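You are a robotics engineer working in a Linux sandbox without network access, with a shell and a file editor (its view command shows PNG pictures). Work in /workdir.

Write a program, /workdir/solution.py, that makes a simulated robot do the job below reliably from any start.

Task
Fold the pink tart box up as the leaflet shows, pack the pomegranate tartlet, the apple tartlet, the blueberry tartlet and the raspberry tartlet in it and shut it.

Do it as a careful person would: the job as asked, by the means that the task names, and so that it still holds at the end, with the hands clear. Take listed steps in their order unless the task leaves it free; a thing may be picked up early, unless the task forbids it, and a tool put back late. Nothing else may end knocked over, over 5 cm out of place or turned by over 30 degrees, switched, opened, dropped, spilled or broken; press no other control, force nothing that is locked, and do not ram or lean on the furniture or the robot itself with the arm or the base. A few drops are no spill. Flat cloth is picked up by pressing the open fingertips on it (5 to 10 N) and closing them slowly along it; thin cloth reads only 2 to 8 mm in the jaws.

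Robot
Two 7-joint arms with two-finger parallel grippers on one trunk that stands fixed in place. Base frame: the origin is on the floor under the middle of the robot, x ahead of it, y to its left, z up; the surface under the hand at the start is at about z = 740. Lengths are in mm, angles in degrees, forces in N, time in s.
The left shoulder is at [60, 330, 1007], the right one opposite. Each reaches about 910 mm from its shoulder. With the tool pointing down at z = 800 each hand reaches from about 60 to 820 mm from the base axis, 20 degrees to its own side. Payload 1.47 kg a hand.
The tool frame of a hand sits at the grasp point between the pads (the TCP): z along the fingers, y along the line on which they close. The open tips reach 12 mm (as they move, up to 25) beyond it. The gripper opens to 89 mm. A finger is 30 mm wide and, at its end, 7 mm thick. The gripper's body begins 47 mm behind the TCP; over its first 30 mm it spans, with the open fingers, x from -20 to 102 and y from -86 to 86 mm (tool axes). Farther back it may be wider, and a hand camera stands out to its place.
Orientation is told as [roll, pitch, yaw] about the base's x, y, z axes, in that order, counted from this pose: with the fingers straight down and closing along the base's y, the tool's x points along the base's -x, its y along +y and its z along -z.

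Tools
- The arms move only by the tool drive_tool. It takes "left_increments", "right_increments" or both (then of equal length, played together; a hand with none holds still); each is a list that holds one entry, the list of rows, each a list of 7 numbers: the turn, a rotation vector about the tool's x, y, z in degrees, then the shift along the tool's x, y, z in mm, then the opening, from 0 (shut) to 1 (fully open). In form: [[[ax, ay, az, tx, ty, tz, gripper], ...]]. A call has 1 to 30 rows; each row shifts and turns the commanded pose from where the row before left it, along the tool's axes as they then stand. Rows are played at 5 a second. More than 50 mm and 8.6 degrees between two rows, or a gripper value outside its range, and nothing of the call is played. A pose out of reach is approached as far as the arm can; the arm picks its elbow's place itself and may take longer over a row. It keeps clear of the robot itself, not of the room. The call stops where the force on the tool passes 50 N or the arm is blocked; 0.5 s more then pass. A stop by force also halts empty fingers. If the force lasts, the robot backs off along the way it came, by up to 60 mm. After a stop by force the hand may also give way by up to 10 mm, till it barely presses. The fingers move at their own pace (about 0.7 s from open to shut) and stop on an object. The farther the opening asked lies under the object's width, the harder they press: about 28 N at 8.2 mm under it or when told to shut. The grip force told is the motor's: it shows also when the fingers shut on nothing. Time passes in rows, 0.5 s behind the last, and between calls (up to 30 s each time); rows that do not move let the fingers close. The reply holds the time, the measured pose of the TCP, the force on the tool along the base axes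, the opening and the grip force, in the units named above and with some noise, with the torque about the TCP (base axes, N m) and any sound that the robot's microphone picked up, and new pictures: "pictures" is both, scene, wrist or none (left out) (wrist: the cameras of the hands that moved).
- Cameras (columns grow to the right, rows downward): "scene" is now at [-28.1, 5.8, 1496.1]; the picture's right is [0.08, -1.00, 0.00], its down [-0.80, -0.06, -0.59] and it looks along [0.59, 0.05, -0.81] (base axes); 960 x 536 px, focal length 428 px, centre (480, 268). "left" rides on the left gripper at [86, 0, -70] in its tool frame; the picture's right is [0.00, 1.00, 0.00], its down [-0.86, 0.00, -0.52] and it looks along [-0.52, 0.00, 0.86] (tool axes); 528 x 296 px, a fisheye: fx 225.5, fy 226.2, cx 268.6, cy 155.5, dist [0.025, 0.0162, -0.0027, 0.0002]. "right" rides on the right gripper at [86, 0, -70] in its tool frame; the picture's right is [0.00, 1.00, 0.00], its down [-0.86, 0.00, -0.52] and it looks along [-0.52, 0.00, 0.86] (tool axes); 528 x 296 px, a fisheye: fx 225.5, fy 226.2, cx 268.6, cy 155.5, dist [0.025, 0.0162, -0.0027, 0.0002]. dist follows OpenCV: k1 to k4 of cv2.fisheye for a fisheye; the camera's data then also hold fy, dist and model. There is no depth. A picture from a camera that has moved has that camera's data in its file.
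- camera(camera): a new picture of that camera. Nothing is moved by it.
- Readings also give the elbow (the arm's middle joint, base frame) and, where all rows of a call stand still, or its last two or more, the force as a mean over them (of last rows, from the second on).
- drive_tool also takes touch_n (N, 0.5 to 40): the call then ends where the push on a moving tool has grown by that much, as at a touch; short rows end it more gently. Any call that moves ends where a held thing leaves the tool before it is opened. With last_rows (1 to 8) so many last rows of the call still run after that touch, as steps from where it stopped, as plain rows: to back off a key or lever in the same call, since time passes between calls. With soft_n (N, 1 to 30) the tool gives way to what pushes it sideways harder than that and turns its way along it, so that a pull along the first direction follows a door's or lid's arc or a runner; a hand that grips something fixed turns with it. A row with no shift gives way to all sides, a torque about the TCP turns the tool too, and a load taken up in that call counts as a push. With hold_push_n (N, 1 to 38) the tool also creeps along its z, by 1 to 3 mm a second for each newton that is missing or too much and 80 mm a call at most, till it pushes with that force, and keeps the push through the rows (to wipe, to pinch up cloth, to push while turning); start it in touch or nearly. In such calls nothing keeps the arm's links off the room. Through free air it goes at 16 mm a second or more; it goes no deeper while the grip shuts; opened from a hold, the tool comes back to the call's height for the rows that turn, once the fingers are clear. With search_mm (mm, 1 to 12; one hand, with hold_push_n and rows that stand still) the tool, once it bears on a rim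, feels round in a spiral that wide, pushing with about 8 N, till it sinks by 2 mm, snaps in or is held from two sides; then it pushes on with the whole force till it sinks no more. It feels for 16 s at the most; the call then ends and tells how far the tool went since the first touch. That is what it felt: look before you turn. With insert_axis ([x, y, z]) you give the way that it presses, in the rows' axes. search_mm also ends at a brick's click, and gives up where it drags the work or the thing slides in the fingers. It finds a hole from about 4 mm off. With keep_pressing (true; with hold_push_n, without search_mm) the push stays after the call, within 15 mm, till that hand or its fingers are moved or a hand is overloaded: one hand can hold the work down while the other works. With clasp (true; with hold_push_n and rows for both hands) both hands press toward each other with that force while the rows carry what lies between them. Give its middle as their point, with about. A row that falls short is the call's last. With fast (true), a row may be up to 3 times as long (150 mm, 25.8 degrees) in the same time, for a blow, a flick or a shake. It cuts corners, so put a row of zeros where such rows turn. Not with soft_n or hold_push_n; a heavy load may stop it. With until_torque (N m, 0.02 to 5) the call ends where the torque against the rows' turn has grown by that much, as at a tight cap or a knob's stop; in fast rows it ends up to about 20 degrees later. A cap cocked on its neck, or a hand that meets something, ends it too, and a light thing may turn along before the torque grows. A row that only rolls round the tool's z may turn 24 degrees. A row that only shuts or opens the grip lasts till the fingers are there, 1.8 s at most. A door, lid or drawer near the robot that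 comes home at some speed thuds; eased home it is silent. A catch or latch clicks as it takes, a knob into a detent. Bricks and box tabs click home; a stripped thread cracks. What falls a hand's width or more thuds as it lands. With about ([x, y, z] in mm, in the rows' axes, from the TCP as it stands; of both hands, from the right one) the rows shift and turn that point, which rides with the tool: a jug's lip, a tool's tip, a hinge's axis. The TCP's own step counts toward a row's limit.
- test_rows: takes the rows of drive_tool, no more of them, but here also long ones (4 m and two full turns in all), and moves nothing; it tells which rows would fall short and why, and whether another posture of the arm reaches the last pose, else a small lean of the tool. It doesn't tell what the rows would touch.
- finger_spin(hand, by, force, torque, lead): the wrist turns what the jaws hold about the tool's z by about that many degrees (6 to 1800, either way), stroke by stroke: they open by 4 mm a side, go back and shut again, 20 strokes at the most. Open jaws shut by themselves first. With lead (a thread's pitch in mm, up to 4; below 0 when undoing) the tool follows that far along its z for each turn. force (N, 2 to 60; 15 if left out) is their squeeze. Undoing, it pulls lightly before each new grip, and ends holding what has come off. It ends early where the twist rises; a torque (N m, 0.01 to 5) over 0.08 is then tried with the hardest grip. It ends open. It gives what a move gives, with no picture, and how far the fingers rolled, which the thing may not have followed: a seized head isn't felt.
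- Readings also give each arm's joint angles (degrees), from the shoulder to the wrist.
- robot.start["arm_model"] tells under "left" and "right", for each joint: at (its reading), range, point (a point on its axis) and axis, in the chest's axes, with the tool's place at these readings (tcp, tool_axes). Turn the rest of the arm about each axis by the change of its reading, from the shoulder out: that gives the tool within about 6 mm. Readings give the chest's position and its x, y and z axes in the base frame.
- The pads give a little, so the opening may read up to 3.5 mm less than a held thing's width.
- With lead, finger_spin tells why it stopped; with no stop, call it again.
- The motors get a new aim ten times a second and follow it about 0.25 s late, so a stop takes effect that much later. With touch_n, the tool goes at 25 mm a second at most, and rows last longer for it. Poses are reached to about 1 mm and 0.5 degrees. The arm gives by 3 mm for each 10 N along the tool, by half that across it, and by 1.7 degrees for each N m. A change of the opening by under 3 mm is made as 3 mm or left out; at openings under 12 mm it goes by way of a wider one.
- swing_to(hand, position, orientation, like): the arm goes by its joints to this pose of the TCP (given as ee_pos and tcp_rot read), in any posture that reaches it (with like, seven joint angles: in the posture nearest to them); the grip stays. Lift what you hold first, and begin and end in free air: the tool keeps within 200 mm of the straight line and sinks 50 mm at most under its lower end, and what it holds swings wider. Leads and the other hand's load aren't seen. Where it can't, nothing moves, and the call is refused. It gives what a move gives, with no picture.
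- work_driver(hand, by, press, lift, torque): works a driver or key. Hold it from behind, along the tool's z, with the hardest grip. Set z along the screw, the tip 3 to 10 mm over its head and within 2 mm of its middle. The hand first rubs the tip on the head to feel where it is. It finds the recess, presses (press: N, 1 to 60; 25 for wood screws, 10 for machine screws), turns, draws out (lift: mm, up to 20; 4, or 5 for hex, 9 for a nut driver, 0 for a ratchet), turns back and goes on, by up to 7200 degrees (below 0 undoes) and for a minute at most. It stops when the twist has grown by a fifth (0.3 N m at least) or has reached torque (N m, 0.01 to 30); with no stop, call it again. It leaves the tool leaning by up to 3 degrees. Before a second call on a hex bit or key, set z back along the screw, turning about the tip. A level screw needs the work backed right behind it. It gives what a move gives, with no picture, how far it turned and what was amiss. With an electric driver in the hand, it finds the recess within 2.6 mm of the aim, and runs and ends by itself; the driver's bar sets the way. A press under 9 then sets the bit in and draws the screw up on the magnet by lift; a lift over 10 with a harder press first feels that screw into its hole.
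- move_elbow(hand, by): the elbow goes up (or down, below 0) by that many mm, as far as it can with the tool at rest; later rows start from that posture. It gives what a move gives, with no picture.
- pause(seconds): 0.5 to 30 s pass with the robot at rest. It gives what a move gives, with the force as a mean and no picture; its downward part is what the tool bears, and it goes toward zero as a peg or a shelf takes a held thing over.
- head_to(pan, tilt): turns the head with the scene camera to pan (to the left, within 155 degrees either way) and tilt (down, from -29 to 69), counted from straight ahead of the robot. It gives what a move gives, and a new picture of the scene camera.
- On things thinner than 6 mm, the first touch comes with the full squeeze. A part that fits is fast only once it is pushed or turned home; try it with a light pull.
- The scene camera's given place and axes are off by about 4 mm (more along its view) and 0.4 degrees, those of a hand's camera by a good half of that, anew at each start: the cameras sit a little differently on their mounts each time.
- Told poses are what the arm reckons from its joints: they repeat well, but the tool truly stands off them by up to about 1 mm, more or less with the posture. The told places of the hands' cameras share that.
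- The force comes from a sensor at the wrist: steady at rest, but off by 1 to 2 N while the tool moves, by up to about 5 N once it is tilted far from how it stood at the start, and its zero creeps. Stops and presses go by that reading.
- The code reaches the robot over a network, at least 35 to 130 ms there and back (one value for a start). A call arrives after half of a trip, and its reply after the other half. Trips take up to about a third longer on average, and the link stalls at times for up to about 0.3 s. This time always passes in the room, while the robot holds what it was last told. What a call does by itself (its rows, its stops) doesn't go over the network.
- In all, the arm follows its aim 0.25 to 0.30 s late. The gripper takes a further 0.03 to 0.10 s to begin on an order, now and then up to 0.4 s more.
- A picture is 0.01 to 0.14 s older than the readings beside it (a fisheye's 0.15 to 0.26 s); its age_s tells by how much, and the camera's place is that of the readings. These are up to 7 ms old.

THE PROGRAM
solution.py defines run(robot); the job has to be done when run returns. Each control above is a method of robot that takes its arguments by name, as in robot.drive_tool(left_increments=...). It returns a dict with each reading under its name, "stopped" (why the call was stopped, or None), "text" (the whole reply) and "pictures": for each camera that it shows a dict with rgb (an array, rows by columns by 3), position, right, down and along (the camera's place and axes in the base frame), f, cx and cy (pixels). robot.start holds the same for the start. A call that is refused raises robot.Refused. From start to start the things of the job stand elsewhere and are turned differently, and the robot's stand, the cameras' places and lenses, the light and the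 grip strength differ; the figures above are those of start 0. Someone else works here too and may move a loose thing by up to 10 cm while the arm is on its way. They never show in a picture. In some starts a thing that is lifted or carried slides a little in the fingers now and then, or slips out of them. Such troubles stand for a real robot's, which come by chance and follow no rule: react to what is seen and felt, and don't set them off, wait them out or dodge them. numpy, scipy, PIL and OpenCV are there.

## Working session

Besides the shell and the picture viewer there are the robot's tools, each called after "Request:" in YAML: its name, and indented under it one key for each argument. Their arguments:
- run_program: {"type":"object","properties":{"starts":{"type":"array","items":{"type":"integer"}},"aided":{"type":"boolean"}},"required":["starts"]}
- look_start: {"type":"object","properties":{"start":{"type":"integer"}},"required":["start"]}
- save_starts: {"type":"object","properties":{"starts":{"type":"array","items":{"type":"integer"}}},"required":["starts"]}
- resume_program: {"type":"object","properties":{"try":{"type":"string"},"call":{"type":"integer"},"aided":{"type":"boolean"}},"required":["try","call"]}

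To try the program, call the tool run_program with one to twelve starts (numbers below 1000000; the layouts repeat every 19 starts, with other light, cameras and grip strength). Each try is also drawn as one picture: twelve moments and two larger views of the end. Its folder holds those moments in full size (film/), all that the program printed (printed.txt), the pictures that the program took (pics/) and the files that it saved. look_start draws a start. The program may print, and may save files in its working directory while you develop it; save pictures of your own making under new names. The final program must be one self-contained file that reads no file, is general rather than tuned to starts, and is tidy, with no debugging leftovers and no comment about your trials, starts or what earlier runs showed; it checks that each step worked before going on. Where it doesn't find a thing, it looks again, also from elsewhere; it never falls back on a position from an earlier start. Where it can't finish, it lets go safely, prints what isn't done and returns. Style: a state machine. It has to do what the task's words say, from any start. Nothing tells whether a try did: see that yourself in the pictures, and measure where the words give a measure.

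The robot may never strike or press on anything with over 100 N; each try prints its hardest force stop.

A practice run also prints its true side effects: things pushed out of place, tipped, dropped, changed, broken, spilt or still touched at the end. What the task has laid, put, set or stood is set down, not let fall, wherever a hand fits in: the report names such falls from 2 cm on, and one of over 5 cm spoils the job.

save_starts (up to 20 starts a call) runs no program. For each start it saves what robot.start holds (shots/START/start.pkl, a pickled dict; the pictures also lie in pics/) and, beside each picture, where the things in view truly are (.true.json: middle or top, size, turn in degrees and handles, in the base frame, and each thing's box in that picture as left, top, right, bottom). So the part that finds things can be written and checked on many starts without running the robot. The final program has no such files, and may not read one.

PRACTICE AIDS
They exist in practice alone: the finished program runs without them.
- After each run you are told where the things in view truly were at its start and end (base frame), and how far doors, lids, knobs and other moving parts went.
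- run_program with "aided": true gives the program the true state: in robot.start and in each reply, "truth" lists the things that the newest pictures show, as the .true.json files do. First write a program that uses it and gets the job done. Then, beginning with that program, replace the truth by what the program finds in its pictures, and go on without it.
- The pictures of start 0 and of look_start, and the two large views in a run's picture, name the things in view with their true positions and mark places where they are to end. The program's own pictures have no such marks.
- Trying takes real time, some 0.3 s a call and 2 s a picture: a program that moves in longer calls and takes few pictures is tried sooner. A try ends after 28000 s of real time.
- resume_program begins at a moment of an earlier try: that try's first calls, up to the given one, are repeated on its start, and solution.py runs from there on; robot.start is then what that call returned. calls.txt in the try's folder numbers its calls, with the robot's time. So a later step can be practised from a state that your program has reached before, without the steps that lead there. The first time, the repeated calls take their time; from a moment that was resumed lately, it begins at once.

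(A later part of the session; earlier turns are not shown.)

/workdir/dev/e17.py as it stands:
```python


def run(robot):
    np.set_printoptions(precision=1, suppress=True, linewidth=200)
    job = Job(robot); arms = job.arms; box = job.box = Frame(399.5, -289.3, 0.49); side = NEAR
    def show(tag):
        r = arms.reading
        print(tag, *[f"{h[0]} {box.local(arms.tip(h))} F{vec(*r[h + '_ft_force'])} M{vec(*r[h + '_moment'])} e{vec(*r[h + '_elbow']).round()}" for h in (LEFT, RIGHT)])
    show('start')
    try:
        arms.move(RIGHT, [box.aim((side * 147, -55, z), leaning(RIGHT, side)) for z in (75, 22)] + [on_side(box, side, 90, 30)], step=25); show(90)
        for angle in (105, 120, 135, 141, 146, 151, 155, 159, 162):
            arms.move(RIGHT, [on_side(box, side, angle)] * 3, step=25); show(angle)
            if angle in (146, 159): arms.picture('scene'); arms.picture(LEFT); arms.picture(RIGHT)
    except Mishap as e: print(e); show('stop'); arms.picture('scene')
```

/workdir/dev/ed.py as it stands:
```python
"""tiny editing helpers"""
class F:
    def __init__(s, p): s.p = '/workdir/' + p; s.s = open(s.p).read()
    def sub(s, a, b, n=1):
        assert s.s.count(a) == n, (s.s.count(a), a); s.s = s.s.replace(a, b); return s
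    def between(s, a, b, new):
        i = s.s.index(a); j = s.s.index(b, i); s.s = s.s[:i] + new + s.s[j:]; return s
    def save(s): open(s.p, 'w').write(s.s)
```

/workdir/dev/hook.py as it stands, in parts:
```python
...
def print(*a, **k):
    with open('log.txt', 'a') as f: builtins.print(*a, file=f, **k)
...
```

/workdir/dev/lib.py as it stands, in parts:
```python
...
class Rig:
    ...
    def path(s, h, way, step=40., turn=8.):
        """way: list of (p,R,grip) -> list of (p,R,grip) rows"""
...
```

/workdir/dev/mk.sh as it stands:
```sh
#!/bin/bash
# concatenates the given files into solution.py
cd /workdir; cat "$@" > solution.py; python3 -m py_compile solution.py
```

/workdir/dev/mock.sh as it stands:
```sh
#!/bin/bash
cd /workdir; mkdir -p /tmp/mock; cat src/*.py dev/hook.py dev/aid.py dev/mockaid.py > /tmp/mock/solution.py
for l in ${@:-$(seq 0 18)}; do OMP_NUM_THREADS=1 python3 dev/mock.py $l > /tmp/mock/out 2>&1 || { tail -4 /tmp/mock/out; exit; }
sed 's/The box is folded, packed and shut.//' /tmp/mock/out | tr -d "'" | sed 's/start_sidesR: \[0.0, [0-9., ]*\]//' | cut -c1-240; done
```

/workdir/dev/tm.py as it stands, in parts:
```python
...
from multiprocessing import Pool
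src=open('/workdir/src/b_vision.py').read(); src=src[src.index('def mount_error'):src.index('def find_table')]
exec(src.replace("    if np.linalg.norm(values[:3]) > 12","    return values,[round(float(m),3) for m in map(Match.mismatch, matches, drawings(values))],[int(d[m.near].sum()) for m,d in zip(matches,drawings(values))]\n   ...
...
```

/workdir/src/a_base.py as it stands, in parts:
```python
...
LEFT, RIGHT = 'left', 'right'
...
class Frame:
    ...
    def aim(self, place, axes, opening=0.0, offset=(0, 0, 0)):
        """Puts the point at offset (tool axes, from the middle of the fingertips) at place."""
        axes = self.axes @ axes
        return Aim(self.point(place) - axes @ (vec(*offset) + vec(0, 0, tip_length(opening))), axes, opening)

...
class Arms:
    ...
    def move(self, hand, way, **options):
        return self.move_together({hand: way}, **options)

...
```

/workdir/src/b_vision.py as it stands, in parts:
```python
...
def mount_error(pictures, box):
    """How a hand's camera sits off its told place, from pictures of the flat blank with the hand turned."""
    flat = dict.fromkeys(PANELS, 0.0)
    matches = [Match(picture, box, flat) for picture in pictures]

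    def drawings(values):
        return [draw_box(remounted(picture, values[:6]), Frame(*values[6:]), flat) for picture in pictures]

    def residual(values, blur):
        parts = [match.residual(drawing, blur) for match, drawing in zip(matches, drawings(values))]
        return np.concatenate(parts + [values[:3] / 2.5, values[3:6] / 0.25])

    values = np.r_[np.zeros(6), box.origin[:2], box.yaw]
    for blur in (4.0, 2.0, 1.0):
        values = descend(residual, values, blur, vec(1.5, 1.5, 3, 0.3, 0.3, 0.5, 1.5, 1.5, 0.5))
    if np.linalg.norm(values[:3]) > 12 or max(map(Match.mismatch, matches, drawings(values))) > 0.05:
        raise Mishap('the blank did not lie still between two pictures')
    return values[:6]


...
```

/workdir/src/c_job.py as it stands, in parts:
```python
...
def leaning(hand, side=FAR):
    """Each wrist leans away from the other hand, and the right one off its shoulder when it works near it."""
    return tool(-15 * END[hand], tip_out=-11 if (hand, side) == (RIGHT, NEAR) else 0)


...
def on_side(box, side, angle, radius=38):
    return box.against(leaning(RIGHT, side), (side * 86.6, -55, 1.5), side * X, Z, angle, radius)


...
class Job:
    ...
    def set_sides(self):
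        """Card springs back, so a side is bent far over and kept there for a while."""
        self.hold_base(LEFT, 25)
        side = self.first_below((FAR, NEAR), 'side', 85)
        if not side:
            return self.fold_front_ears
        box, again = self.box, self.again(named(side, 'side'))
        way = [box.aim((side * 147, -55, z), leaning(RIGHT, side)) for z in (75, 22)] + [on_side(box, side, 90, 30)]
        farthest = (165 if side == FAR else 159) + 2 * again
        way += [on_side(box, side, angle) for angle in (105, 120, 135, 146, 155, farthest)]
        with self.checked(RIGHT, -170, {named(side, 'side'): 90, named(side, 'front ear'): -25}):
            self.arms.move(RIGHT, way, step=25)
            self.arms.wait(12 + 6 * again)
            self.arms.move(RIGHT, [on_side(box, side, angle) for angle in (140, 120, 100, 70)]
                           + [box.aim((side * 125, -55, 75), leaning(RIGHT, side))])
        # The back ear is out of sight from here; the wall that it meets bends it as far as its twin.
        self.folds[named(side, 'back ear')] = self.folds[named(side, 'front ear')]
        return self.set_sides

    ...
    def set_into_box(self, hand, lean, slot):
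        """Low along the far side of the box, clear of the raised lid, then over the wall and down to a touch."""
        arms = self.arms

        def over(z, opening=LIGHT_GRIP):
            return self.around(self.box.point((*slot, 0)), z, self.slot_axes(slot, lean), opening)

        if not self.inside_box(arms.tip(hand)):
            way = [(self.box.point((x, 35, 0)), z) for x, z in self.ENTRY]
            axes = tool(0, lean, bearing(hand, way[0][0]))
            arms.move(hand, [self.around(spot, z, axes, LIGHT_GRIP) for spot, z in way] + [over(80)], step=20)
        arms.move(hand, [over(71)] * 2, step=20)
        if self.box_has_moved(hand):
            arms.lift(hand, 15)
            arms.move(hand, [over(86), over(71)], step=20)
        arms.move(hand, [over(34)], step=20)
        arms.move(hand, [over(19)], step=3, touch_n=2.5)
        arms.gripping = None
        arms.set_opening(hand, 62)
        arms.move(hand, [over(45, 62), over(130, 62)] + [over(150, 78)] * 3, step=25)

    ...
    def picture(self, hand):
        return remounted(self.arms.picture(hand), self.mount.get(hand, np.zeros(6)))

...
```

Request:
resume_program:
  try: "054_start240"
  call: 67

```text
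start 240: the program ran to its end; ended at 151 s after 16 calls; force stops 0; side effects: tart box is still touched; tart box left side is still touched; picture: runs/060_start240/film.png
truly, at the start (base frame, mm): pink tart box middle [364.0, -140.0, 741.0], turned 0.0 degrees; pomegranate tartlet middle [599.0, 0.0, 761.0], turned -91.0 degrees; pink tart box inside top [364.0, -138.0, 743.0], turned 0.0 degrees; apple tartlet middle [598.0, -92.0, 761.0], turned -51.0 degrees; blueberry tartlet middle [596.0, -184.0, 761.0], turned -11.0 degrees; raspberry tartlet middle [595.0, -276.0, 761.0], turned 29.0 degrees; pink tart box lid middle [363.0, 89.0, 741.0], turned to 0.0 degrees (shut 90.0, open 0.0); pink tart box right lid wing middle [465.0, 93.0, 741.0], turned to 0.0 degrees (shut 90.0, open 0.0); pink tart box back wall middle [363.0, -23.0, 741.0], turned to -0.0 degrees (shut 90.0, open 0.0); pink tart box left lid wing middle [261.0, 92.0, 741.0], turned to 0.0 degrees (shut 90.0, open 0.0); pink tart box lid flap middle [363.0, 197.0, 741.0], turned to 0.0 degrees (shut 90.0, open 0.0); pink tart box right back ear middle [475.0, -23.0, 741.0], turned to 0.0 degrees (shut 90.0, open 0.0); pink tart box front wall middle [364.0, -257.0, 741.0], turned to -0.0 degrees (shut 90.0, open 0.0); pink tart box wall top middle [364.0, -286.0, 741.0], turned to -0.0 degrees (shut 90.0, open 0.0); pink tart box inner wall middle [364.0, -315.0, 741.0], turned to 0.0 degrees (shut 90.0, open 0.0); lolly stick middle [470.0, 310.0, 795.0], turned -90.0 degrees
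truly, at the end (base frame, mm): pink tart box middle [399.0, -288.0, 741.0], turned 0.0 degrees; pink tart box inside top [399.0, -286.0, 743.0], turned 0.0 degrees; pink tart box left front ear middle [326.0, -387.0, 776.0], turned to -67.9 degrees (shut 90.0, open 0.0); pink tart box left side middle [337.0, -288.0, 751.0], turned to 157.8 degrees (shut 90.0, open 0.0); pink tart box back wall middle [399.0, -171.0, 742.0], turned to 0.0 degrees (shut 90.0, open 0.0); pink tart box right side middle [486.0, -288.0, 767.0], turned to 88.9 degrees (shut 90.0, open 0.0); pink tart box front wall middle [400.0, -405.0, 741.0], turned to -0.0 degrees (shut 90.0, open 0.0); pink tart box left back ear middle [326.0, -189.0, 776.0], turned to -67.9 degrees (shut 90.0, open 0.0); pink tart box wall top middle [400.0, -434.0, 741.0], turned to -0.0 degrees (shut 90.0, open 0.0); pink tart box right back ear middle [495.0, -173.0, 767.0], turned to -19.0 degrees (shut 90.0, open 0.0); pink tart box inner wall middle [400.0, -463.0, 741.0], turned to -0.0 degrees (shut 90.0, open 0.0); pink tart box right front ear middle [496.0, -404.0, 767.0], turned to -19.0 degrees (shut 90.0, open 0.0); pink tart box lid middle [399.0, -59.0, 742.0], turned to -0.0 degrees (shut 90.0, open 0.0); pink tart box left lid wing middle [297.0, -56.0, 742.0], turned to 0.0 degrees (shut 90.0, open 0.0); pink tart box right lid wing middle [501.0, -55.0, 742.0], turned to 0.0 degrees (shut 90.0, open 0.0); tart board middle [597.0, -138.0, 744.0], turned -91.0 degrees
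truly, parts that move: pink tart box lid turns from 90 (shut) to 0 (open) degrees: 0 at the start, 0 to 0 on the way, -0 at the end; pink tart box right lid wing turns from 90 (shut) to 0 (open) degrees: 0 at the start, 0 to 0 on the way, 0 at the end; pink tart box back wall turns from 90 (shut) to 0 (open) degrees: -0 at the start, -0 to -0 on the way, 0 at the end; pink tart box left lid wing turns from 90 (shut) to 0 (open) degrees: 0 at the start, 0 to 0 on the way, 0 at the end; pink tart box lid flap turns from 90 (shut) to 0 (open) degrees: 0 at the start, 0 to 0 on the way, 0 at the end; pink tart box right back ear turns from 90 (shut) to 0 (open) degrees: 0 at the start, -41.6 to 0.1 on the way, -19 at the end; pink tart box front wall turns from 90 (shut) to 0 (open) degrees: -0 at the start, -0 to 0.1 on the way, -0 at the end; pink tart box wall top turns from 90 (shut) to 0 (open) degrees: -0 at the start, -0 to -0 on the way, -0 at the end
start l [-1.7 24.8  3.9] F[-1.9  3.3 28.7] M[-0.   0.2 -0. ] e[ 250.  160. 1161.] r [ -20.1 -170.5  147. ] F[-0.1 -0.1  0.4] M[0. 0. 0.] e[ -29. -268. 1284.]
90 l [-1.6 24.7  3.9] F[-1.6  2.7 28.4] M[-0.   0.2 -0. ] e[ 250.  160. 1161.] r [-103.9  -55.8   33. ] F[-2.9 -0.6 -0.5] M[ 0.  0. -0.] e[  50. -314. 1304.]
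105 l [-1.6 24.7  3.9] F[-1.6  2.8 28.3] M[-0.   0.2  0. ] e[ 250.  160. 1161.] r [-95.5 -53.8  40. ] F[-4.4 -0.4  0.4] M[0.  0.1 0. ] e[  52. -314. 1304.]
120 l [-1.5 24.7  3.9] F[-1.3  2.8 28.4] M[-0.   0.2 -0. ] e[ 250.  160. 1161.] r [-85.1 -52.9  37.4] F[-4.1 -1.8  1. ] M[-0.   0.1  0. ] e[  63. -319. 1304.]
135 l [-1.5 24.6  3.9] F[-1.3  2.6 28.3] M[0.  0.2 0. ] e[ 250.  160. 1161.] r [-76.9 -51.8  33. ] F[-4.2 -1.7  1.9] M[-0.   0.1  0. ] e[  74. -324. 1304.]
141 l [-1.4 24.6  3.9] F[-1.2  2.5 28.2] M[-0.   0.2 -0. ] e[ 250.  160. 1161.] r [-74.4 -51.9  30.8] F[-6.9 -2.   5.4] M[0.  0.2 0. ] e[  79. -326. 1304.]
146 l [-1.4 24.6  3.9] F[-1.1  2.2 28. ] M[ 0.   0.2 -0. ] e[ 250.  160. 1161.] r [-72.9 -51.8  29.2] F[-7.3 -1.4  7.1] M[-0.   0.1  0. ] e[  81. -327. 1304.]
151 l [-1.3 24.6  3.9] F[-1.2  2.3 28.1] M[-0.   0.1  0. ] e[ 250.  160. 1161.] r [-71.1 -51.9  27.4] F[-9.4 -4.3  9.3] M[-0.1  0.2  0. ] e[  84. -328. 1304.]
155 l [-1.2 24.7  3.9] F[-0.7  2.3 27.8] M[-0.   0.2 -0. ] e[ 250.  160. 1161.] r [-70.  -51.7  25.3] F[-10.3  -4.   11.8] M[-0.1  0.2  0. ] e[  88. -330. 1303.]
159 l [-1.3 25.   3.9] F[-0.8  2.1 27.8] M[0.  0.1 0. ] e[ 250.  160. 1161.] r [-68.  -51.9  22.3] F[-8.6 -3.6  8.8] M[-0.1  0.1  0. ] e[  92. -331. 1303.]
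162 l [-1.2 25.   3.9] F[-0.8  2.4 28. ] M[-0.   0.1  0. ] e[ 250.  160. 1161.] r [-66.5 -51.6  20.3] F[-6.9 -3.3  7.4] M[-0.1  0.1  0. ] e[  94. -332. 1303.]
```

```bash
cd /workdir && ls runs/060_start240/pics runs/060_start240/film | tr '\n' ' '; python3 - <<'E'
import glob, cv2, numpy as np
d='runs/060_start240/pics/'
s=cv2.imread(sorted(glob.glob(d+'*scene.png'))[-1]); l=cv2.imread(sorted(glob.glob(d+'*left.png'))[-1]); r=cv2.imread(sorted(glob.glob(d+'*right.png'))[-1])
f=cv2.imread(sorted(glob.glob('runs/060_start240/film/*'))[-1]); f=cv2.resize(f,(int(f.shape[1]*592/f.shape[0]),592))
s=cv2.resize(s[130:426,480:800],(640,592))
cv2.imwrite('/tmp/p240.png',np.hstack([s,np.vstack([l,r]),f]))
E
```

```text
runs/060_start240/film: 00_0s.png 01_12s.png 02_25s.png 03_42s.png 04_52s.png 05_63s.png 06_74s.png 07_87s.png 08_102s.png 09_133s.png 10_146s.png 11_151s.png  runs/060_start240/pics: 096_scene.json 096_scene.png 097_left.json 097_left.png 098_right.json 098_right.png 102_scene.json 102_scene.png 103_left.json 103_left.png 104_right.json 104_right.png 
```

View /tmp/p240.png

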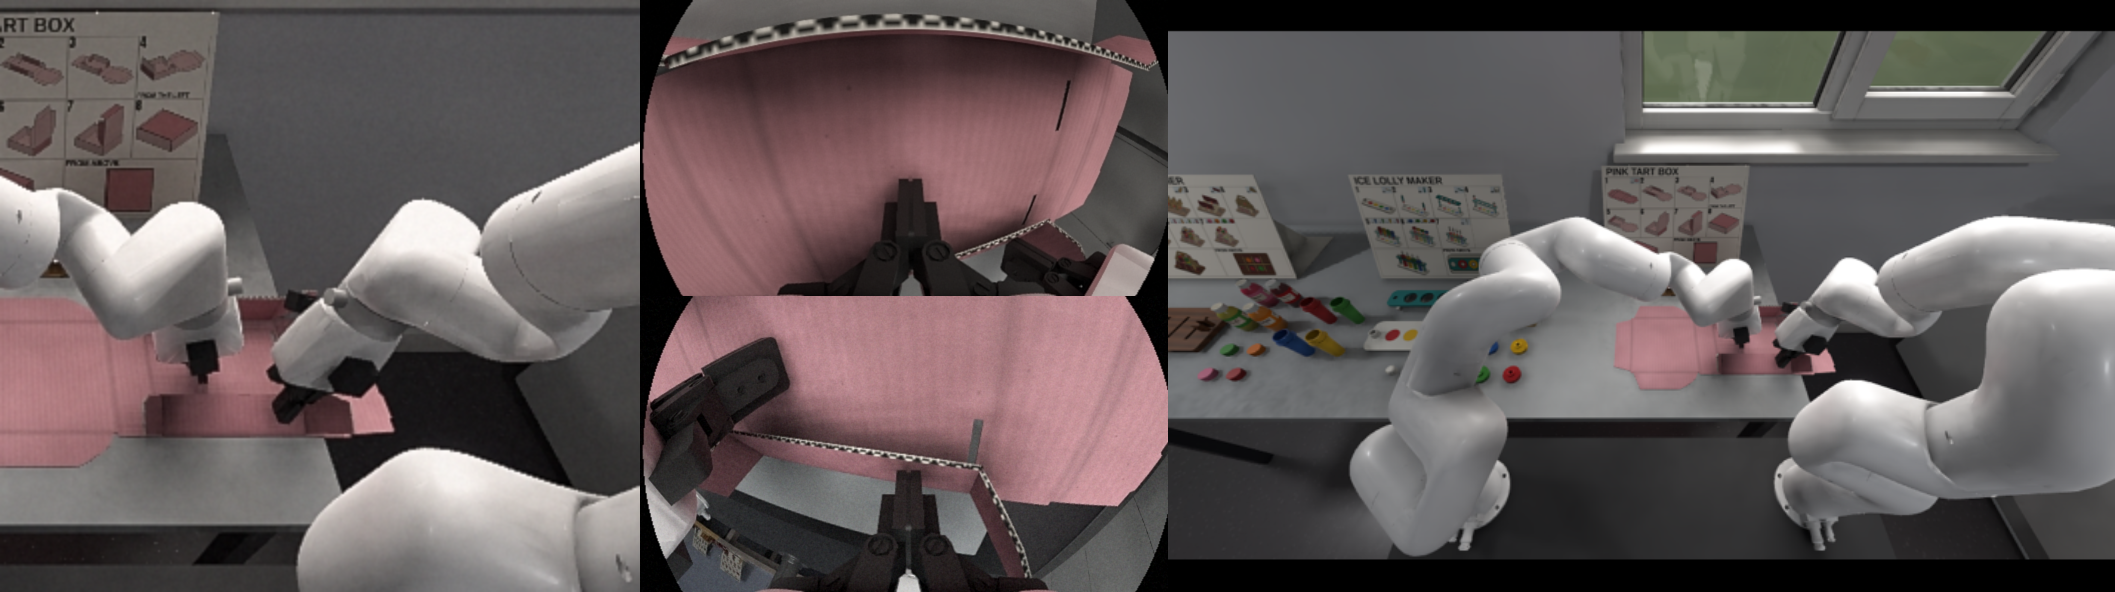

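```bash
cd /workdir && python3 - <<'E'
s=open('dev/e17.py').read()
i=s.index('    try:')
open('dev/e18.py','w').write(s[:i]+'''    for k, angles in enumerate([(105, 120, 135, 146, 155, 159)] * 2 + [(105, 120, 135, 146, 156, 165)] * 2):
        way = [box.aim((side * 147, -55, z), leaning(RIGHT, side)) for z in (75, 22)] + [on_side(box, side, 90, 30)]
        try:
            arms.move(RIGHT, way + [on_side(box, side, angle) for angle in angles], step=25); show(f'{k} over')
            arms.move(RIGHT, [on_side(box, side, angle) for angle in (140, 120, 100, 70)] + [box.aim((side * 125, -55, 75), leaning(RIGHT, side))])
        except Mishap as e: print(k, e); show('stop'); arms.picture('scene'); return
''')
E
dev/mk.sh src/*.py dev/e18.py
```

```text
(no output)
```

Request:
resume_program:
  try: "054_start240"
  call: 67

```text
start 240: the program ran to its end; ended at 156 s after 8 calls; force stops 0; side effects: tart box is still touched; picture: runs/061_start240/film.png
truly, at the start (base frame, mm): pink tart box middle [364.0, -140.0, 741.0], turned 0.0 degrees; pomegranate tartlet middle [599.0, 0.0, 761.0], turned -91.0 degrees; pink tart box inside top [364.0, -138.0, 743.0], turned 0.0 degrees; apple tartlet middle [598.0, -92.0, 761.0], turned -51.0 degrees; blueberry tartlet middle [596.0, -184.0, 761.0], turned -11.0 degrees; raspberry tartlet middle [595.0, -276.0, 761.0], turned 29.0 degrees; pink tart box lid middle [363.0, 89.0, 741.0], turned to 0.0 degrees (shut 90.0, open 0.0); pink tart box right lid wing middle [465.0, 93.0, 741.0], turned to 0.0 degrees (shut 90.0, open 0.0); pink tart box back wall middle [363.0, -23.0, 741.0], turned to -0.0 degrees (shut 90.0, open 0.0); pink tart box left lid wing middle [261.0, 92.0, 741.0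], turned to 0.0 degrees (shut 90.0, open 0.0); pink tart box lid flap middle [363.0, 197.0, 741.0], turned to 0.0 degrees (shut 90.0, open 0.0); pink tart box right back ear middle [475.0, -23.0, 741.0], turned to 0.0 degrees (shut 90.0, open 0.0); pink tart box front wall middle [364.0, -257.0, 741.0], turned to -0.0 degrees (shut 90.0, open 0.0); pink tart box wall top middle [364.0, -286.0, 741.0], turned to -0.0 degrees (shut 90.0, open 0.0); pink tart box inner wall middle [364.0, -315.0, 741.0], turned to 0.0 degrees (shut 90.0, open 0.0); lolly stick middle [470.0, 310.0, 795.0], turned -90.0 degrees
truly, at the end (base frame, mm): pink tart box middle [400.0, -288.0, 741.0], turned 0.0 degrees; pink tart box inside top [400.0, -286.0, 743.0], turned 0.0 degrees; pink tart box left front ear middle [296.0, -401.0, 766.0], turned to -32.9 degrees (shut 90.0, open 0.0); pink tart box back wall middle [399.0, -171.0, 741.0], turned to 0.0 degrees (shut 90.0, open 0.0); pink tart box right side middle [487.0, -287.0, 767.0], turned to 88.9 degrees (shut 90.0, open 0.0); pink tart box left side middle [311.0, -288.0, 767.0], turned to 85.8 degrees (shut 90.0, open 0.0); pink tart box right back ear middle [495.0, -172.0, 767.0], turned to -19.0 degrees (shut 90.0, open 0.0); pink tart box left back ear middle [295.0, -176.0, 766.0], turned to -32.9 degrees (shut 90.0, open 0.0); pink tart box front wall middle [400.0, -405.0, 741.0], turned to -0.0 degrees (shut 90.0, open 0.0); pink tart box wall top middle [400.0, -434.0, 741.0], turned to -0.0 degrees (shut 90.0, open 0.0); pink tart box right front ear middle [497.0, -403.0, 767.0], turned to -19.0 degrees (shut 90.0, open 0.0); pink tart box inner wall middle [400.0, -463.0, 741.0], turned to -0.0 degrees (shut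 90.0, open 0.0); pink tart box lid middle [399.0, -59.0, 741.0], turned to -0.0 degrees (shut 90.0, open 0.0); pink tart box left lid wing middle [297.0, -56.0, 742.0], turned to 0.0 degrees (shut 90.0, open 0.0); pink tart box right lid wing middle [500.0, -55.0, 742.0], turned to 0.0 degrees (shut 90.0, open 0.0); tart board middle [597.0, -138.0, 744.0], turned -91.0 degrees
truly, parts that move: pink tart box lid turns from 90 (shut) to 0 (open) degrees: 0 at the start, 0 to 0 on the way, -0 at the end; pink tart box right lid wing turns from 90 (shut) to 0 (open) degrees: 0 at the start, 0 to 0 on the way, 0 at the end; pink tart box back wall turns from 90 (shut) to 0 (open) degrees: -0 at the start, -0 to -0 on the way, 0 at the end; pink tart box left lid wing turns from 90 (shut) to 0 (open) degrees: 0 at the start, 0 to 0 on the way, 0 at the end; pink tart box lid flap turns from 90 (shut) to 0 (open) degrees: 0 at the start, 0 to 0 on the way, 0 at the end; pink tart box right back ear turns from 90 (shut) to 0 (open) degrees: 0 at the start, -19 to 0 on the way, -19 at the end; pink tart box front wall turns from 90 (shut) to 0 (open) degrees: -0 at the start, -0 to -0 on the way, -0 at the end; pink tart box wall top turns from 90 (shut) to 0 (open) degrees: -0 at the start, -0 to -0 on the way, -0 at the end
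start l [-1.7 24.8  3.9] F[-1.9  3.3 28.7] M[-0.   0.2 -0. ] e[ 250.  160. 1161.] r [ -20.1 -170.5  147. ] F[-0.1 -0.1  0.4] M[0. 0. 0.] e[ -29. -268. 1284.]
0 over l [-1.  24.9  4. ] F[-0.1  1.8 27.7] M[-0.   0.2  0. ] e[ 250.  160. 1161.] r [-70.9 -52.   25.5] F[-15.7  -4.2  19.5] M[-0.1  0.3  0.1] e[  88. -330. 1303.]
1 over l [-0.8 24.9  4. ] F[-0.2  2.  27.7] M[-0.   0.2  0. ] e[ 250.  160. 1161.] r [-69.2 -51.6  25. ] F[-13.2  -4.7  17.2] M[-0.1  0.2  0. ] e[  89. -330. 1303.]
2 over l [-0.7 24.9  4. ] F[-0.1  2.1 27.9] M[-0.   0.2  0. ] e[ 250.  160. 1161.] r [-67.8 -52.1  22.5] F[-14.8  -6.   20. ] M[-0.1  0.2  0. ] e[  93. -331. 1303.]
3 over l [-0.6 24.9  4. ] F[-0.5  2.5 28.3] M[-0.   0.1  0. ] e[ 250.  160. 1161.] r [-65.8 -51.7  19.5] F[-9.6 -5.9 12.1] M[-0.1  0.1 -0. ] e[  96. -332. 1303.]
```

```bash
cd /workdir && python3 - <<'E'
import sys; sys.path.insert(0,'dev')
from ed import F
f=F('src/c_job.py')
f.sub("for angle in (105, 120, 135, 146, 155, farthest)]","for angle in (105, 120, *np.linspace(135, farthest, 9))]")
f.sub('''        arms.move(hand, [over(19)], step=3, touch_n=2.5)
        arms.gripping = None
''','''        arms.gripping = None  # from here on, the box's floor may take the tartlet out of the light grip
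        arms.move(hand, [over(19)], step=3, touch_n=2.5)
''')
f.save()
f=F('src/b_vision.py')
f.sub("the blank did not lie still between two pictures","the pictures of the blank do not agree")
f.save()
E
timeout 400 dev/mock.sh 0 9 12 | cut -c1-200; dev/mk.sh src/*.py && cp solution.py final_v4.py && awk 'length>120' solution.py | wc -l; diff final_v3.py final_v4.py; python3 -m pyflakes solution.py 2>&1 | head -5
```

```text
L10 L10 R10 R10 0 ok 564 269 {} {set_sides: 15, fold_fron: 18, fold_back: 38, square_si: 49, bend_fron: 13, roll_fron: 24, lock_fron: 57, fold_flap: 59, fold_wing: 21, shut_lid: 61} 
L10 R10 R10 R10 9 ok 569 259 {} {set_sides: 15, fold_fron: 18, fold_back: 38, square_si: 49, bend_fron: 13, roll_fron: 24, lock_fron: 57, fold_flap: 59, fold_wing: 21, shut_lid: 61} 
R10 R10 R10 R10 12 ok 564 258 {} {set_sides: 15, fold_fron: 22, fold_back: 38, square_si: 49, bend_fron: 13, roll_fron: 24, lock_fron: 57, fold_flap: 59, fold_wing: 21, shut_lid: 61} 
0
354a355,362
> def unclipped(picture):
>     """The balanced colours. Where strong light has clipped the card's red, its green tells how high that is."""
>     raw, rgb = picture['rgb'], balanced(picture)['rgb']
>     clipped = (raw[..., 0] > 249) & (raw[..., 1] < 246) & (tint(rgb) > 0.015 * rgb.sum(axis=2))
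>     rgb[clipped, 0] = np.maximum(rgb[clipped, 0], 1.33 * rgb[clipped, 1])
>     return rgb
> 
> 
357c365
<     rgb = balanced(picture)['rgb']
---
>     rgb = unclipped(picture)
517c525
<         raise Mishap('the blank did not lie still between two pictures')
---
>         raise Mishap('the pictures of the blank do not agree')
779c787
<         way += [on_side(box, side, angle) for angle in (105, 120, 135, 146, 155, farthest)]
---
>         way += [on_side(box, side, angle) for angle in (105, 120, *np.linspace(135, farthest, 9))]
1192a1201
>         arms.gripping = None  # from here on, the box's floor may take the tartlet out of the light grip
1194d1202
<         arms.gripping = None
python3.13: No module named pyflakes
```

Request:
run_program:
  starts: [5073,5051,5008,5098,5080,5066,5067,5001,5025,5014,5076,5050]

```text
start 5073: the program ran to its end; ended at 663 s after 325 calls; force stops 0; side effects: none; picture: runs/062_start5073/film.png
truly, at the start (base frame, mm): pink tart box middle [473.0, -86.0, 741.0], turned -3.0 degrees; pomegranate tartlet middle [685.0, 151.0, 761.0], turned -86.0 degrees; pink tart box inside top [473.0, -84.0, 743.0], turned -3.0 degrees; apple tartlet middle [692.0, 59.0, 761.0], turned -46.0 degrees; blueberry tartlet middle [699.0, -32.0, 761.0], turned -6.0 degrees; raspberry tartlet middle [706.0, -124.0, 761.0], turned 34.0 degrees; lolly stick middle [570.0, 360.0, 795.0], turned -90.0 degrees; pink tart box lid flap middle [491.0, 251.0, 741.0], turned to 0.0 degrees (shut 90.0, open 0.0); lolly stick middle [620.0, 360.0, 795.0], turned -90.0 degrees; pink tart box lid middle [485.0, 143.0, 741.0], turned to 0.0 degrees (shut 90.0, open 0.0); lolly stick middle [570.0, 405.0, 795.0], turned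 -90.0 degrees; pink tart box left lid wing middle [383.0, 152.0, 741.0], turned to 0.0 degrees (shut 90.0, open 0.0); yellow mould lid middle [488.0, 372.0, 750.0], turned -90.0 degrees; pink tart box right lid wing middle [587.0, 141.0, 741.0], turned to 0.0 degrees (shut 90.0, open 0.0); lolly stick middle [620.0, 405.0, 795.0], turned -90.0 degrees; red mould lid middle [410.0, 372.0, 750.0], turned -90.0 degrees
truly, at the end (base frame, mm): pink tart box middle [442.0, -192.0, 741.0], turned 0.0 degrees; pomegranate tartlet middle [407.0, -157.0, 756.0], turned -117.0 degrees; pink tart box inside top [442.0, -190.0, 743.0], turned 0.0 degrees; apple tartlet middle [406.0, -228.0, 756.0], turned 24.0 degrees; raspberry tartlet middle [478.0, -157.0, 756.0], turned 57.0 degrees; lolly stick middle [570.0, 405.0, 795.0], turned -90.0 degrees; lolly stick middle [570.0, 360.0, 795.0], turned -90.0 degrees; stand post middle [570.0, 450.0, 793.0], turned -90.0 degrees; lolly stick middle [620.0, 405.0, 795.0], turned -90.0 degrees; lolly stick middle [620.0, 360.0, 795.0], turned -90.0 degrees; yellow mould lid middle [488.0, 372.0, 750.0], turned -90.0 degrees; blue mould lid middle [488.0, 450.0, 750.0], turned -90.0 degrees; red mould lid middle [410.0, 372.0, 750.0], turned -90.0 degrees; stand post middle [620.0, 450.0, 793.0], turned -90.0 degrees; green mould lid middle [410.0, 450.0, 750.0], turned -90.0 degrees; pink tart box wall top middle [442.0, -280.0, 792.0], turned to 92.8 degrees (shut 90.0, open 0.0)
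truly, parts that move: pink tart box lid flap turns from 90 (shut) to 0 (open) degrees: 0 at the start, 0 to 103.1 on the way, 87.4 at the end; pink tart box lid turns from 90 (shut) to 0 (open) degrees: 0 at the start, -2.8 to 92.2 on the way, 92.2 at the end; pink tart box left lid wing turns from 90 (shut) to 0 (open) degrees: 0 at the start, 0 to 133.4 on the way, 90.5 at the end; pink tart box right lid wing turns from 90 (shut) to 0 (open) degrees: 0 at the start, 0 to 138.8 on the way, 90.4 at the end; pink tart box back wall turns from 90 (shut) to 0 (open) degrees: -0 at the start, -0 to 90.5 on the way, 90.5 at the end; pink tart box left back ear turns from 90 (shut) to 0 (open) degrees: 0 at the start, -51 to 127 on the way, 90 at the end; pink tart box left side turns from 90 (shut) to 0 (open) degrees: 0 at the start, 0 to 152.4 on the way, 89.6 at the end; pink tart box front wall turns from 90 (shut) to 0 (open) degrees: -0 at the start, -0 to 90.5 on the way, 89.5 at the end
The box is folded, packed and shut.

start 5051: the program ran to its end; ended at 656 s after 334 calls; force stops 0; side effects: none; picture: runs/062_start5051/film.png
truly, at the start (base frame, mm): pink tart box middle [402.0, 68.0, 741.0], turned 19.0 degrees; pomegranate tartlet middle [631.0, 134.0, 761.0], turned -90.0 degrees; pink tart box inside top [401.0, 70.0, 743.0], turned 19.0 degrees; apple tartlet middle [630.0, 42.0, 761.0], turned -50.0 degrees; blueberry tartlet middle [630.0, -50.0, 761.0], turned -10.0 degrees; raspberry tartlet middle [629.0, -142.0, 761.0], turned 30.0 degrees; pink tart box inner wall middle [460.0, -97.0, 741.0], turned to -0.0 degrees (shut 90.0, open 0.0); pink tart box wall top middle [450.0, -70.0, 741.0], turned to -0.0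 degrees (shut 90.0, open 0.0); pink tart box front wall middle [441.0, -42.0, 741.0], turned to -0.0 degrees (shut 90.0, open 0.0); pink tart box left front ear middle [335.0, -80.0, 741.0], turned to -0.0 degrees (shut 90.0, open 0.0); pink tart box right front ear middle [546.0, -6.0, 741.0], turned to -0.0 degrees (shut 90.0, open 0.0); pink tart box right back ear middle [469.0, 215.0, 741.0], turned to 0.0 degrees (shut 90.0, open 0.0); pink tart box back wall middle [363.0, 179.0, 741.0], turned to -0.0 degrees (shut 90.0, open 0.0); pink tart box right lid wing middle [421.0, 322.0, 741.0], turned to 0.0 degrees (shut 90.0, open 0.0); pink tart box lid middle [326.0, 285.0, 741.0], turned to -0.0 degrees (shut 90.0, open 0.0); pink tart box right side middle [508.0, 105.0, 741.0], turned to 0.0 degrees (shut 90.0, open 0.0)
truly, at the end (base frame, mm): pink tart box middle [428.0, -97.0, 741.0], turned 0.0 degrees; pomegranate tartlet middle [393.0, -63.0, 756.0], turned -116.0 degrees; pink tart box inside top [428.0, -95.0, 743.0], turned 0.0 degrees; apple tartlet middle [392.0, -133.0, 756.0], turned -39.0 degrees; blueberry tartlet middle [464.0, -134.0, 756.0], turned -79.0 degrees; raspberry tartlet middle [464.0, -62.0, 756.0], turned 56.0 degrees; lolly stick middle [520.0, 460.0, 795.0], turned -90.0 degrees; lolly stick middle [520.0, 505.0, 795.0], turned -90.0 degrees; lolly stick middle [570.0, 460.0, 795.0], turned -90.0 degrees; lolly stick middle [570.0, 505.0, 795.0], turned -90.0 degrees; stand post middle [520.0, 550.0, 793.0], turned -90.0 degrees; yellow mould lid middle [438.0, 472.0, 750.0], turned -90.0 degrees; stand post middle [570.0, 550.0, 793.0], turned -90.0 degrees; drying block middle [545.0, 505.0, 753.0], turned -90.0 degrees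; red mould lid middle [360.0, 472.0, 750.0], turned -90.0 degrees; blue mould lid middle [438.0, 550.0, 750.0], turned -90.0 degrees
truly, parts that move: pink tart box inner wall turns from 90 (shut) to 0 (open) degrees: -0 at the start, -0 to 112 on the way, 88.3 at the end; pink tart box wall top turns from 90 (shut) to 0 (open) degrees: -0 at the start, -0 to 97.7 on the way, 90.9 at the end; pink tart box front wall turns from 90 (shut) to 0 (open) degrees: -0 at the start, -0 to 90.6 on the way, 89.4 at the end; pink tart box left front ear turns from 90 (shut) to 0 (open) degrees: -0 at the start, -60.5 to 127.1 on the way, 89.6 at the end; pink tart box right front ear turns from 90 (shut) to 0 (open) degrees: -0 at the start, -40.1 to 158.4 on the way, 89.6 at the end; pink tart box right back ear turns from 90 (shut) to 0 (open) degrees: 0 at the start, -40.1 to 160.3 on the way, 90 at the end; pink tart box back wall turns from 90 (shut) to 0 (open) degrees: -0 at the start, -0 to 90.5 on the way, 90.5 at the end; pink tart box right lid wing turns from 90 (shut) to 0 (open) degrees: 0 at the start, 0 to 139.7 on the way, 91.1 at the end
The box is folded, packed and shut.

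start 5008: the program ran to its end; ended at 687 s after 357 calls; force stops 0; side effects: none; picture: runs/062_start5008/film.png
truly, at the start (base frame, mm): pink tart box middle [453.0, -52.0, 741.0], turned 30.0 degrees; pomegranate tartlet middle [679.0, 264.0, 761.0], turned -87.0 degrees; pink tart box inside top [453.0, -50.0, 743.0], turned 30.0 degrees; apple tartlet middle [683.0, 172.0, 761.0], turned -47.0 degrees; blueberry tartlet middle [687.0, 80.0, 761.0], turned -7.0 degrees; raspberry tartlet middle [692.0, -12.0, 761.0], turned 33.0 degrees; pink tart box front wall middle [512.0, -153.0, 741.0], turned to -0.0 degrees (shut 90.0, open 0.0); pink tart box left side middle [356.0, -107.0, 741.0], turned to 0.0 degrees (shut 90.0, open 0.0); pink tart box wall top middle [526.0, -178.0, 741.0], turned to -0.0 degrees (shut 90.0, open 0.0); pink tart box left front ear middle [415.0, -209.0, 741.0], turned to -0.0 degrees (shut 90.0, open 0.0); pink tart box inner wall middle [540.0, -203.0, 741.0], turned to -0.0 degrees (shut 90.0, open 0.0); pink tart box right side middle [551.0, 4.0, 741.0], turned to -0.0 degrees (shut 90.0, open 0.0); pink tart box right front ear middle [609.0, -98.0, 741.0], turned to -0.0 degrees (shut 90.0, open 0.0); pink tart box back wall middle [395.0, 50.0, 741.0], turned to -0.0 degrees (shut 90.0, open 0.0); pink tart box left back ear middle [298.0, -6.0, 741.0], turned to 0.0 degrees (shut 90.0, open 0.0); pink tart box right lid wing middle [426.0, 201.0, 741.0], turned to 0.0 degrees (shut 90.0, open 0.0)
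truly, at the end (base frame, mm): pink tart box middle [443.0, -95.0, 741.0], turned 0.0 degrees; pomegranate tartlet middle [410.0, -60.0, 756.0], turned -126.0 degrees; pink tart box inside top [443.0, -94.0, 743.0], turned 0.0 degrees; apple tartlet middle [408.0, -130.0, 756.0], turned 11.0 degrees; blueberry tartlet middle [479.0, -131.0, 756.0], turned -34.0 degrees; raspberry tartlet middle [480.0, -59.0, 756.0], turned 55.0 degrees; lolly stick middle [570.0, 460.0, 795.0], turned -90.0 degrees; lolly stick middle [570.0, 505.0, 795.0], turned -90.0 degrees; lolly stick middle [620.0, 460.0, 795.0], turned -90.0 degrees; lolly stick middle [620.0, 505.0, 795.0], turned -90.0 degrees; yellow mould lid middle [488.0, 472.0, 750.0], turned -90.0 degrees; red mould lid middle [410.0, 472.0, 750.0], turned -90.0 degrees; stand post middle [570.0, 550.0, 793.0], turned -90.0 degrees; blue mould lid middle [488.0, 550.0, 750.0], turned -90.0 degrees; stand post middle [620.0, 550.0, 793.0], turned -90.0 degrees; drying block middle [595.0, 505.0, 753.0], turned -90.0 degrees
truly, parts that move: pink tart box front wall turns from 90 (shut) to 0 (open) degrees: -0 at the start, -0 to 90.5 on the way, 89.4 at the end; pink tart box left side turns from 90 (shut) to 0 (open) degrees: 0 at the start, 0 to 151.1 on the way, 89.2 at the end; pink tart box wall top turns from 90 (shut) to 0 (open) degrees: -0 at the start, -0 to 98.1 on the way, 89.4 at the end; pink tart box left front ear turns from 90 (shut) to 0 (open) degrees: -0 at the start, -46.4 to 127.8 on the way, 89.6 at the end; pink tart box inner wall turns from 90 (shut) to 0 (open) degrees: -0 at the start, -0 to 113.5 on the way, 89.8 at the end; pink tart box right side turns from 90 (shut) to 0 (open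) degrees: -0 at the start, -0 to 147.7 on the way, 89.9 at the end; pink tart box right front ear turns from 90 (shut) to 0 (open) degrees: -0 at the start, -31.7 to 156.4 on the way, 89.6 at the end; pink tart box back wall turns from 90 (shut) to 0 (open) degrees: -0 at the start, -0 to 90.5 on the way, 90.5 at the end
The box is folded, packed and shut.

start 5098: the program ran to its end; ended at 654 s after 329 calls; force stops 0; side effects: none; picture: runs/062_start5098/film.png
truly, at the start (base frame, mm): pink tart box middle [427.0, -1.0, 741.0], turned 17.0 degrees; pomegranate tartlet middle [642.0, 79.0, 761.0], turned -88.0 degrees; pink tart box inside top [426.0, 0.0, 743.0], turned 17.0 degrees; apple tartlet middle [644.0, -13.0, 761.0], turned -48.0 degrees; blueberry tartlet middle [647.0, -105.0, 761.0], turned -8.0 degrees; raspberry tartlet middle [650.0, -197.0, 761.0], turned 32.0 degrees; pink tart box back wall middle [392.0, 111.0, 741.0], turned to -0.0 degrees (shut 90.0, open 0.0); pink tart box right back ear middle [499.0, 143.0, 741.0], turned to 0.0 degrees (shut 90.0, open 0.0); pink tart box right lid wing middle [455.0, 251.0, 741.0], turned to 0.0 degrees (shut 90.0, open 0.0); pink tart box lid middle [359.0, 218.0, 741.0], turned to 0.0 degrees (shut 90.0, open 0.0); pink tart box right side middle [534.0, 32.0, 741.0], turned to 0.0 degrees (shut 90.0, open 0.0); pink tart box left front ear middle [355.0, -147.0, 741.0], turned to -0.0 degrees (shut 90.0, open 0.0); pink tart box left back ear middle [285.0, 77.0, 741.0], turned to 0.0 degrees (shut 90.0, open 0.0); pink tart box inner wall middle [478.0, -168.0, 741.0], turned to 0.0 degrees (shut 90.0, open 0.0); pink tart box wall top middle [470.0, -141.0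, 741.0], turned to -0.0 degrees (shut 90.0, open 0.0); pink tart box front wall middle [461.0, -113.0, 741.0], turned to -0.0 degrees (shut 90.0, open 0.0)
truly, at the end (base frame, mm): pink tart box middle [432.0, -145.0, 741.0], turned 0.0 degrees; pomegranate tartlet middle [396.0, -110.0, 756.0], turned -169.0 degrees; pink tart box inside top [432.0, -143.0, 743.0], turned 0.0 degrees; apple tartlet middle [395.0, -181.0, 756.0], turned -33.0 degrees; blueberry tartlet middle [467.0, -183.0, 756.0], turned -75.0 degrees; raspberry tartlet middle [466.0, -112.0, 756.0], turned 60.0 degrees; lolly stick middle [520.0, 410.0, 795.0], turned -90.0 degrees; lolly stick middle [520.0, 455.0, 795.0], turned -90.0 degrees; lolly stick middle [570.0, 410.0, 795.0], turned -90.0 degrees; lolly stick middle [570.0, 455.0, 795.0], turned -90.0 degrees; stand post middle [520.0, 500.0, 793.0], turned -90.0 degrees; stand post middle [570.0, 500.0, 793.0], turned -90.0 degrees; yellow mould lid middle [438.0, 422.0, 750.0], turned -90.0 degrees; drying block middle [545.0, 455.0, 753.0], turned -90.0 degrees; blue mould lid middle [438.0, 500.0, 750.0], turned -90.0 degrees; red mould lid middle [360.0, 422.0, 750.0], turned -90.0 degrees
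truly, parts that move: pink tart box back wall turns from 90 (shut) to 0 (open) degrees: -0 at the start, -0 to 90.5 on the way, 90.5 at the end; pink tart box right back ear turns from 90 (shut) to 0 (open) degrees: 0 at the start, -42.6 to 157.6 on the way, 90 at the end; pink tart box right lid wing turns from 90 (shut) to 0 (open) degrees: 0 at the start, 0 to 138.1 on the way, 89.9 at the end; pink tart box lid turns from 90 (shut) to 0 (open) degrees: 0 at the start, -2.9 to 92.6 on the way, 92.6 at the end; pink tart box right side turns from 90 (shut) to 0 (open) degrees: 0 at the start, 0 to 150.3 on the way, 89.8 at the end; pink tart box left front ear turns from 90 (shut) to 0 (open) degrees: -0 at the start, -61.2 to 129.4 on the way, 89.6 at the end; pink tart box left back ear turns from 90 (shut) to 0 (open) degrees: 0 at the start, -61.2 to 129 on the way, 90 at the end; pink tart box inner wall turns from 90 (shut) to 0 (open) degrees: 0 at the start, 0 to 109.9 on the way, 89.7 at the end
The box is folded, packed and shut.

start 5080: the program ran to its end; ended at 650 s after 329 calls; force stops 0; side effects: none; picture: runs/062_start5080/film.png
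truly, at the start (base frame, mm): pink tart box middle [409.0, -185.0, 741.0], turned -5.0 degrees; pomegranate tartlet middle [598.0, -9.0, 761.0], turned -94.0 degrees; pink tart box inside top [409.0, -183.0, 743.0], turned -5.0 degrees; apple tartlet middle [592.0, -101.0, 761.0], turned -54.0 degrees; blueberry tartlet middle [587.0, -193.0, 761.0], turned -14.0 degrees; raspberry tartlet middle [581.0, -284.0, 761.0], turned 26.0 degrees; pink tart box inner wall middle [393.0, -359.0, 741.0], turned to 0.0 degrees (shut 90.0, open 0.0); pink tart box wall top middle [395.0, -331.0, 741.0], turned to -0.0 degrees (shut 90.0, open 0.0); pink tart box front wall middle [398.0, -302.0, 741.0], turned to -0.0 degrees (shut 90.0, open 0.0); pink tart box right front ear middle [509.0, -312.0, 741.0], turned to -0.0 degrees (shut 90.0, open 0.0); pink tart box lid middle [430.0, 43.0, 741.0], turned to 0.0 degrees (shut 90.0, open 0.0); pink tart box left lid wing middle [329.0, 56.0, 741.0], turned to 0.0 degrees (shut 90.0, open 0.0); pink tart box left front ear middle [286.0, -292.0, 741.0], turned to -0.0 degrees (shut 90.0, open 0.0); pink tart box lid flap middle [440.0, 150.0, 741.0], turned to 0.0 degrees (shut 90.0, open 0.0); pink tart box back wall middle [419.0, -68.0, 741.0], turned to -0.0 degrees (shut 90.0, open 0.0); pink tart box right side middle [520.0, -195.0, 741.0], turned to 0.0 degrees (shut 90.0, open 0.0)
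truly, at the end (base frame, mm): pink tart box middle [388.0, -248.0, 741.0], turned 0.0 degrees; pomegranate tartlet middle [355.0, -211.0, 756.0], turned -168.0 degrees; pink tart box inside top [388.0, -247.0, 743.0], turned 0.0 degrees; apple tartlet middle [356.0, -282.0, 756.0], turned -34.0 degrees; blueberry tartlet middle [426.0, -281.0, 756.0], turned -76.0 degrees; raspberry tartlet middle [424.0, -213.0, 756.0], turned 66.0 degrees; lolly stick middle [470.0, 355.0, 795.0], turned -90.0 degrees; lolly stick middle [520.0, 355.0, 795.0], turned -90.0 degrees; stand post middle [470.0, 400.0, 793.0], turned -90.0 degrees; lolly stick middle [470.0, 310.0, 795.0], turned -90.0 degrees; stand post middle [520.0, 400.0, 793.0], turned -90.0 degrees; lolly stick middle [520.0, 310.0, 795.0], turned -90.0 degrees; drying block middle [495.0, 355.0, 753.0], turned -90.0 degrees; pink tart box wall top middle [388.0, -337.0, 792.0], turned to 94.0 degrees (shut 90.0, open 0.0); blue mould lid middle [388.0, 400.0, 750.0], turned -90.0 degrees; pink tart box right front ear middle [445.0, -337.0, 767.0], turned to 89.6 degrees (shut 90.0, open 0.0)
truly, parts that move: pink tart box inner wall turns from 90 (shut) to 0 (open) degrees: 0 at the start, 0 to 110.8 on the way, 85.2 at the end; pink tart box wall top turns from 90 (shut) to 0 (open) degrees: -0 at the start, -0 to 98.3 on the way, 94 at the end; pink tart box front wall turns from 90 (shut) to 0 (open) degrees: -0 at the start, -0 to 90.5 on the way, 89.5 at the end; pink tart box right front ear turns from 90 (shut) to 0 (open) degrees: -0 at the start, -51.7 to 158.8 on the way, 89.6 at the end; pink tart box lid turns from 90 (shut) to 0 (open) degrees: 0 at the start, -2.8 to 92.2 on the way, 92.2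 at the end; pink tart box left lid wing turns from 90 (shut) to 0 (open) degrees: 0 at the start, 0 to 135.6 on the way, 90.8 at the end; pink tart box left front ear turns from 90 (shut) to 0 (open) degrees: -0 at the start, -41.3 to 156.5 on the way, 89.6 at the end; pink tart box lid flap turns from 90 (shut) to 0 (open) degrees: 0 at the start, 0 to 99 on the way, 87.4 at the end
The box is folded, packed and shut.

start 5066: the program ran to its end; ended at 670 s after 330 calls; force stops 0; side effects: none; picture: runs/062_start5066/film.png
truly, at the start (base frame, mm): pink tart box middle [363.0, -140.0, 741.0], turned 0.0 degrees; pomegranate tartlet middle [599.0, 0.0, 761.0], turned -91.0 degrees; pink tart box inside top [363.0, -138.0, 743.0], turned 0.0 degrees; apple tartlet middle [598.0, -92.0, 761.0], turned -51.0 degrees; blueberry tartlet middle [596.0, -184.0, 761.0], turned -11.0 degrees; raspberry tartlet middle [595.0, -276.0, 761.0], turned 29.0 degrees; pink tart box right lid wing middle [465.0, 93.0, 741.0], turned to 0.0 degrees (shut 90.0, open 0.0); pink tart box lid middle [363.0, 89.0, 741.0], turned to 0.0 degrees (shut 90.0, open 0.0); pink tart box right back ear middle [475.0, -23.0, 741.0], turned to 0.0 degrees (shut 90.0, open 0.0); pink tart box back wall middle [363.0, -23.0, 741.0], turned to -0.0 degrees (shut 90.0, open 0.0); pink tart box lid flap middle [363.0, 197.0, 741.0], turned to 0.0 degrees (shut 90.0, open 0.0); lolly stick middle [470.0, 310.0, 795.0], turned -90.0 degrees; lolly stick middle [520.0, 310.0, 795.0], turned -90.0 degrees; pink tart box right front ear middle [476.0, -257.0, 741.0], turned to -0.0 degrees (shut 90.0, open 0.0); pink tart box inner wall middle [364.0, -315.0, 741.0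], turned to 0.0 degrees (shut 90.0, open 0.0); pink tart box wall top middle [364.0, -286.0, 741.0], turned to -0.0 degrees (shut 90.0, open 0.0)
truly, at the end (base frame, mm): pink tart box middle [393.0, -244.0, 741.0], turned 0.0 degrees; pomegranate tartlet middle [361.0, -210.0, 756.0], turned -167.0 degrees; pink tart box inside top [393.0, -242.0, 743.0], turned 0.0 degrees; apple tartlet middle [361.0, -280.0, 756.0], turned -34.0 degrees; blueberry tartlet middle [432.0, -280.0, 756.0], turned -72.0 degrees; raspberry tartlet middle [432.0, -209.0, 756.0], turned 70.0 degrees; lolly stick middle [470.0, 355.0, 795.0], turned -90.0 degrees; lolly stick middle [520.0, 355.0, 795.0], turned -90.0 degrees; stand post middle [470.0, 400.0, 793.0], turned -90.0 degrees; lolly stick middle [470.0, 310.0, 795.0], turned -90.0 degrees; stand post middle [520.0, 400.0, 793.0], turned -90.0 degrees; lolly stick middle [520.0, 310.0, 795.0], turned -90.0 degrees; drying block middle [495.0, 355.0, 753.0], turned -90.0 degrees; pink tart box wall top middle [393.0, -332.0, 792.0], turned to 93.9 degrees (shut 90.0, open 0.0); blue mould lid middle [388.0, 400.0, 750.0], turned -90.0 degrees; pink tart box right front ear middle [450.0, -333.0, 767.0], turned to 89.6 degrees (shut 90.0, open 0.0)
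truly, parts that move: pink tart box right lid wing turns from 90 (shut) to 0 (open) degrees: 0 at the start, 0 to 136.3 on the way, 89.2 at the end; pink tart box lid turns from 90 (shut) to 0 (open) degrees: 0 at the start, -2.3 to 92.3 on the way, 92.3 at the end; pink tart box right back ear turns from 90 (shut) to 0 (open) degrees: 0 at the start, -53.4 to 158.6 on the way, 90 at the end; pink tart box back wall turns from 90 (shut) to 0 (open) degrees: -0 at the start, -0 to 90.5 on the way, 90.5 at the end; pink tart box lid flap turns from 90 (shut) to 0 (open) degrees: 0 at the start, 0 to 100.1 on the way, 87.3 at the end; pink tart box right front ear turns from 90 (shut) to 0 (open) degrees: -0 at the start, -53.5 to 157.7 on the way, 89.6 at the end; pink tart box inner wall turns from 90 (shut) to 0 (open) degrees: 0 at the start, 0 to 111.1 on the way, 85.3 at the end; pink tart box wall top turns from 90 (shut) to 0 (open) degrees: -0 at the start, -0 to 98.3 on the way, 93.9 at the end
The box is folded, packed and shut.

start 5067: the program ran to its end; ended at 663 s after 330 calls; force stops 0; side effects: none; picture: runs/062_start5067/film.png
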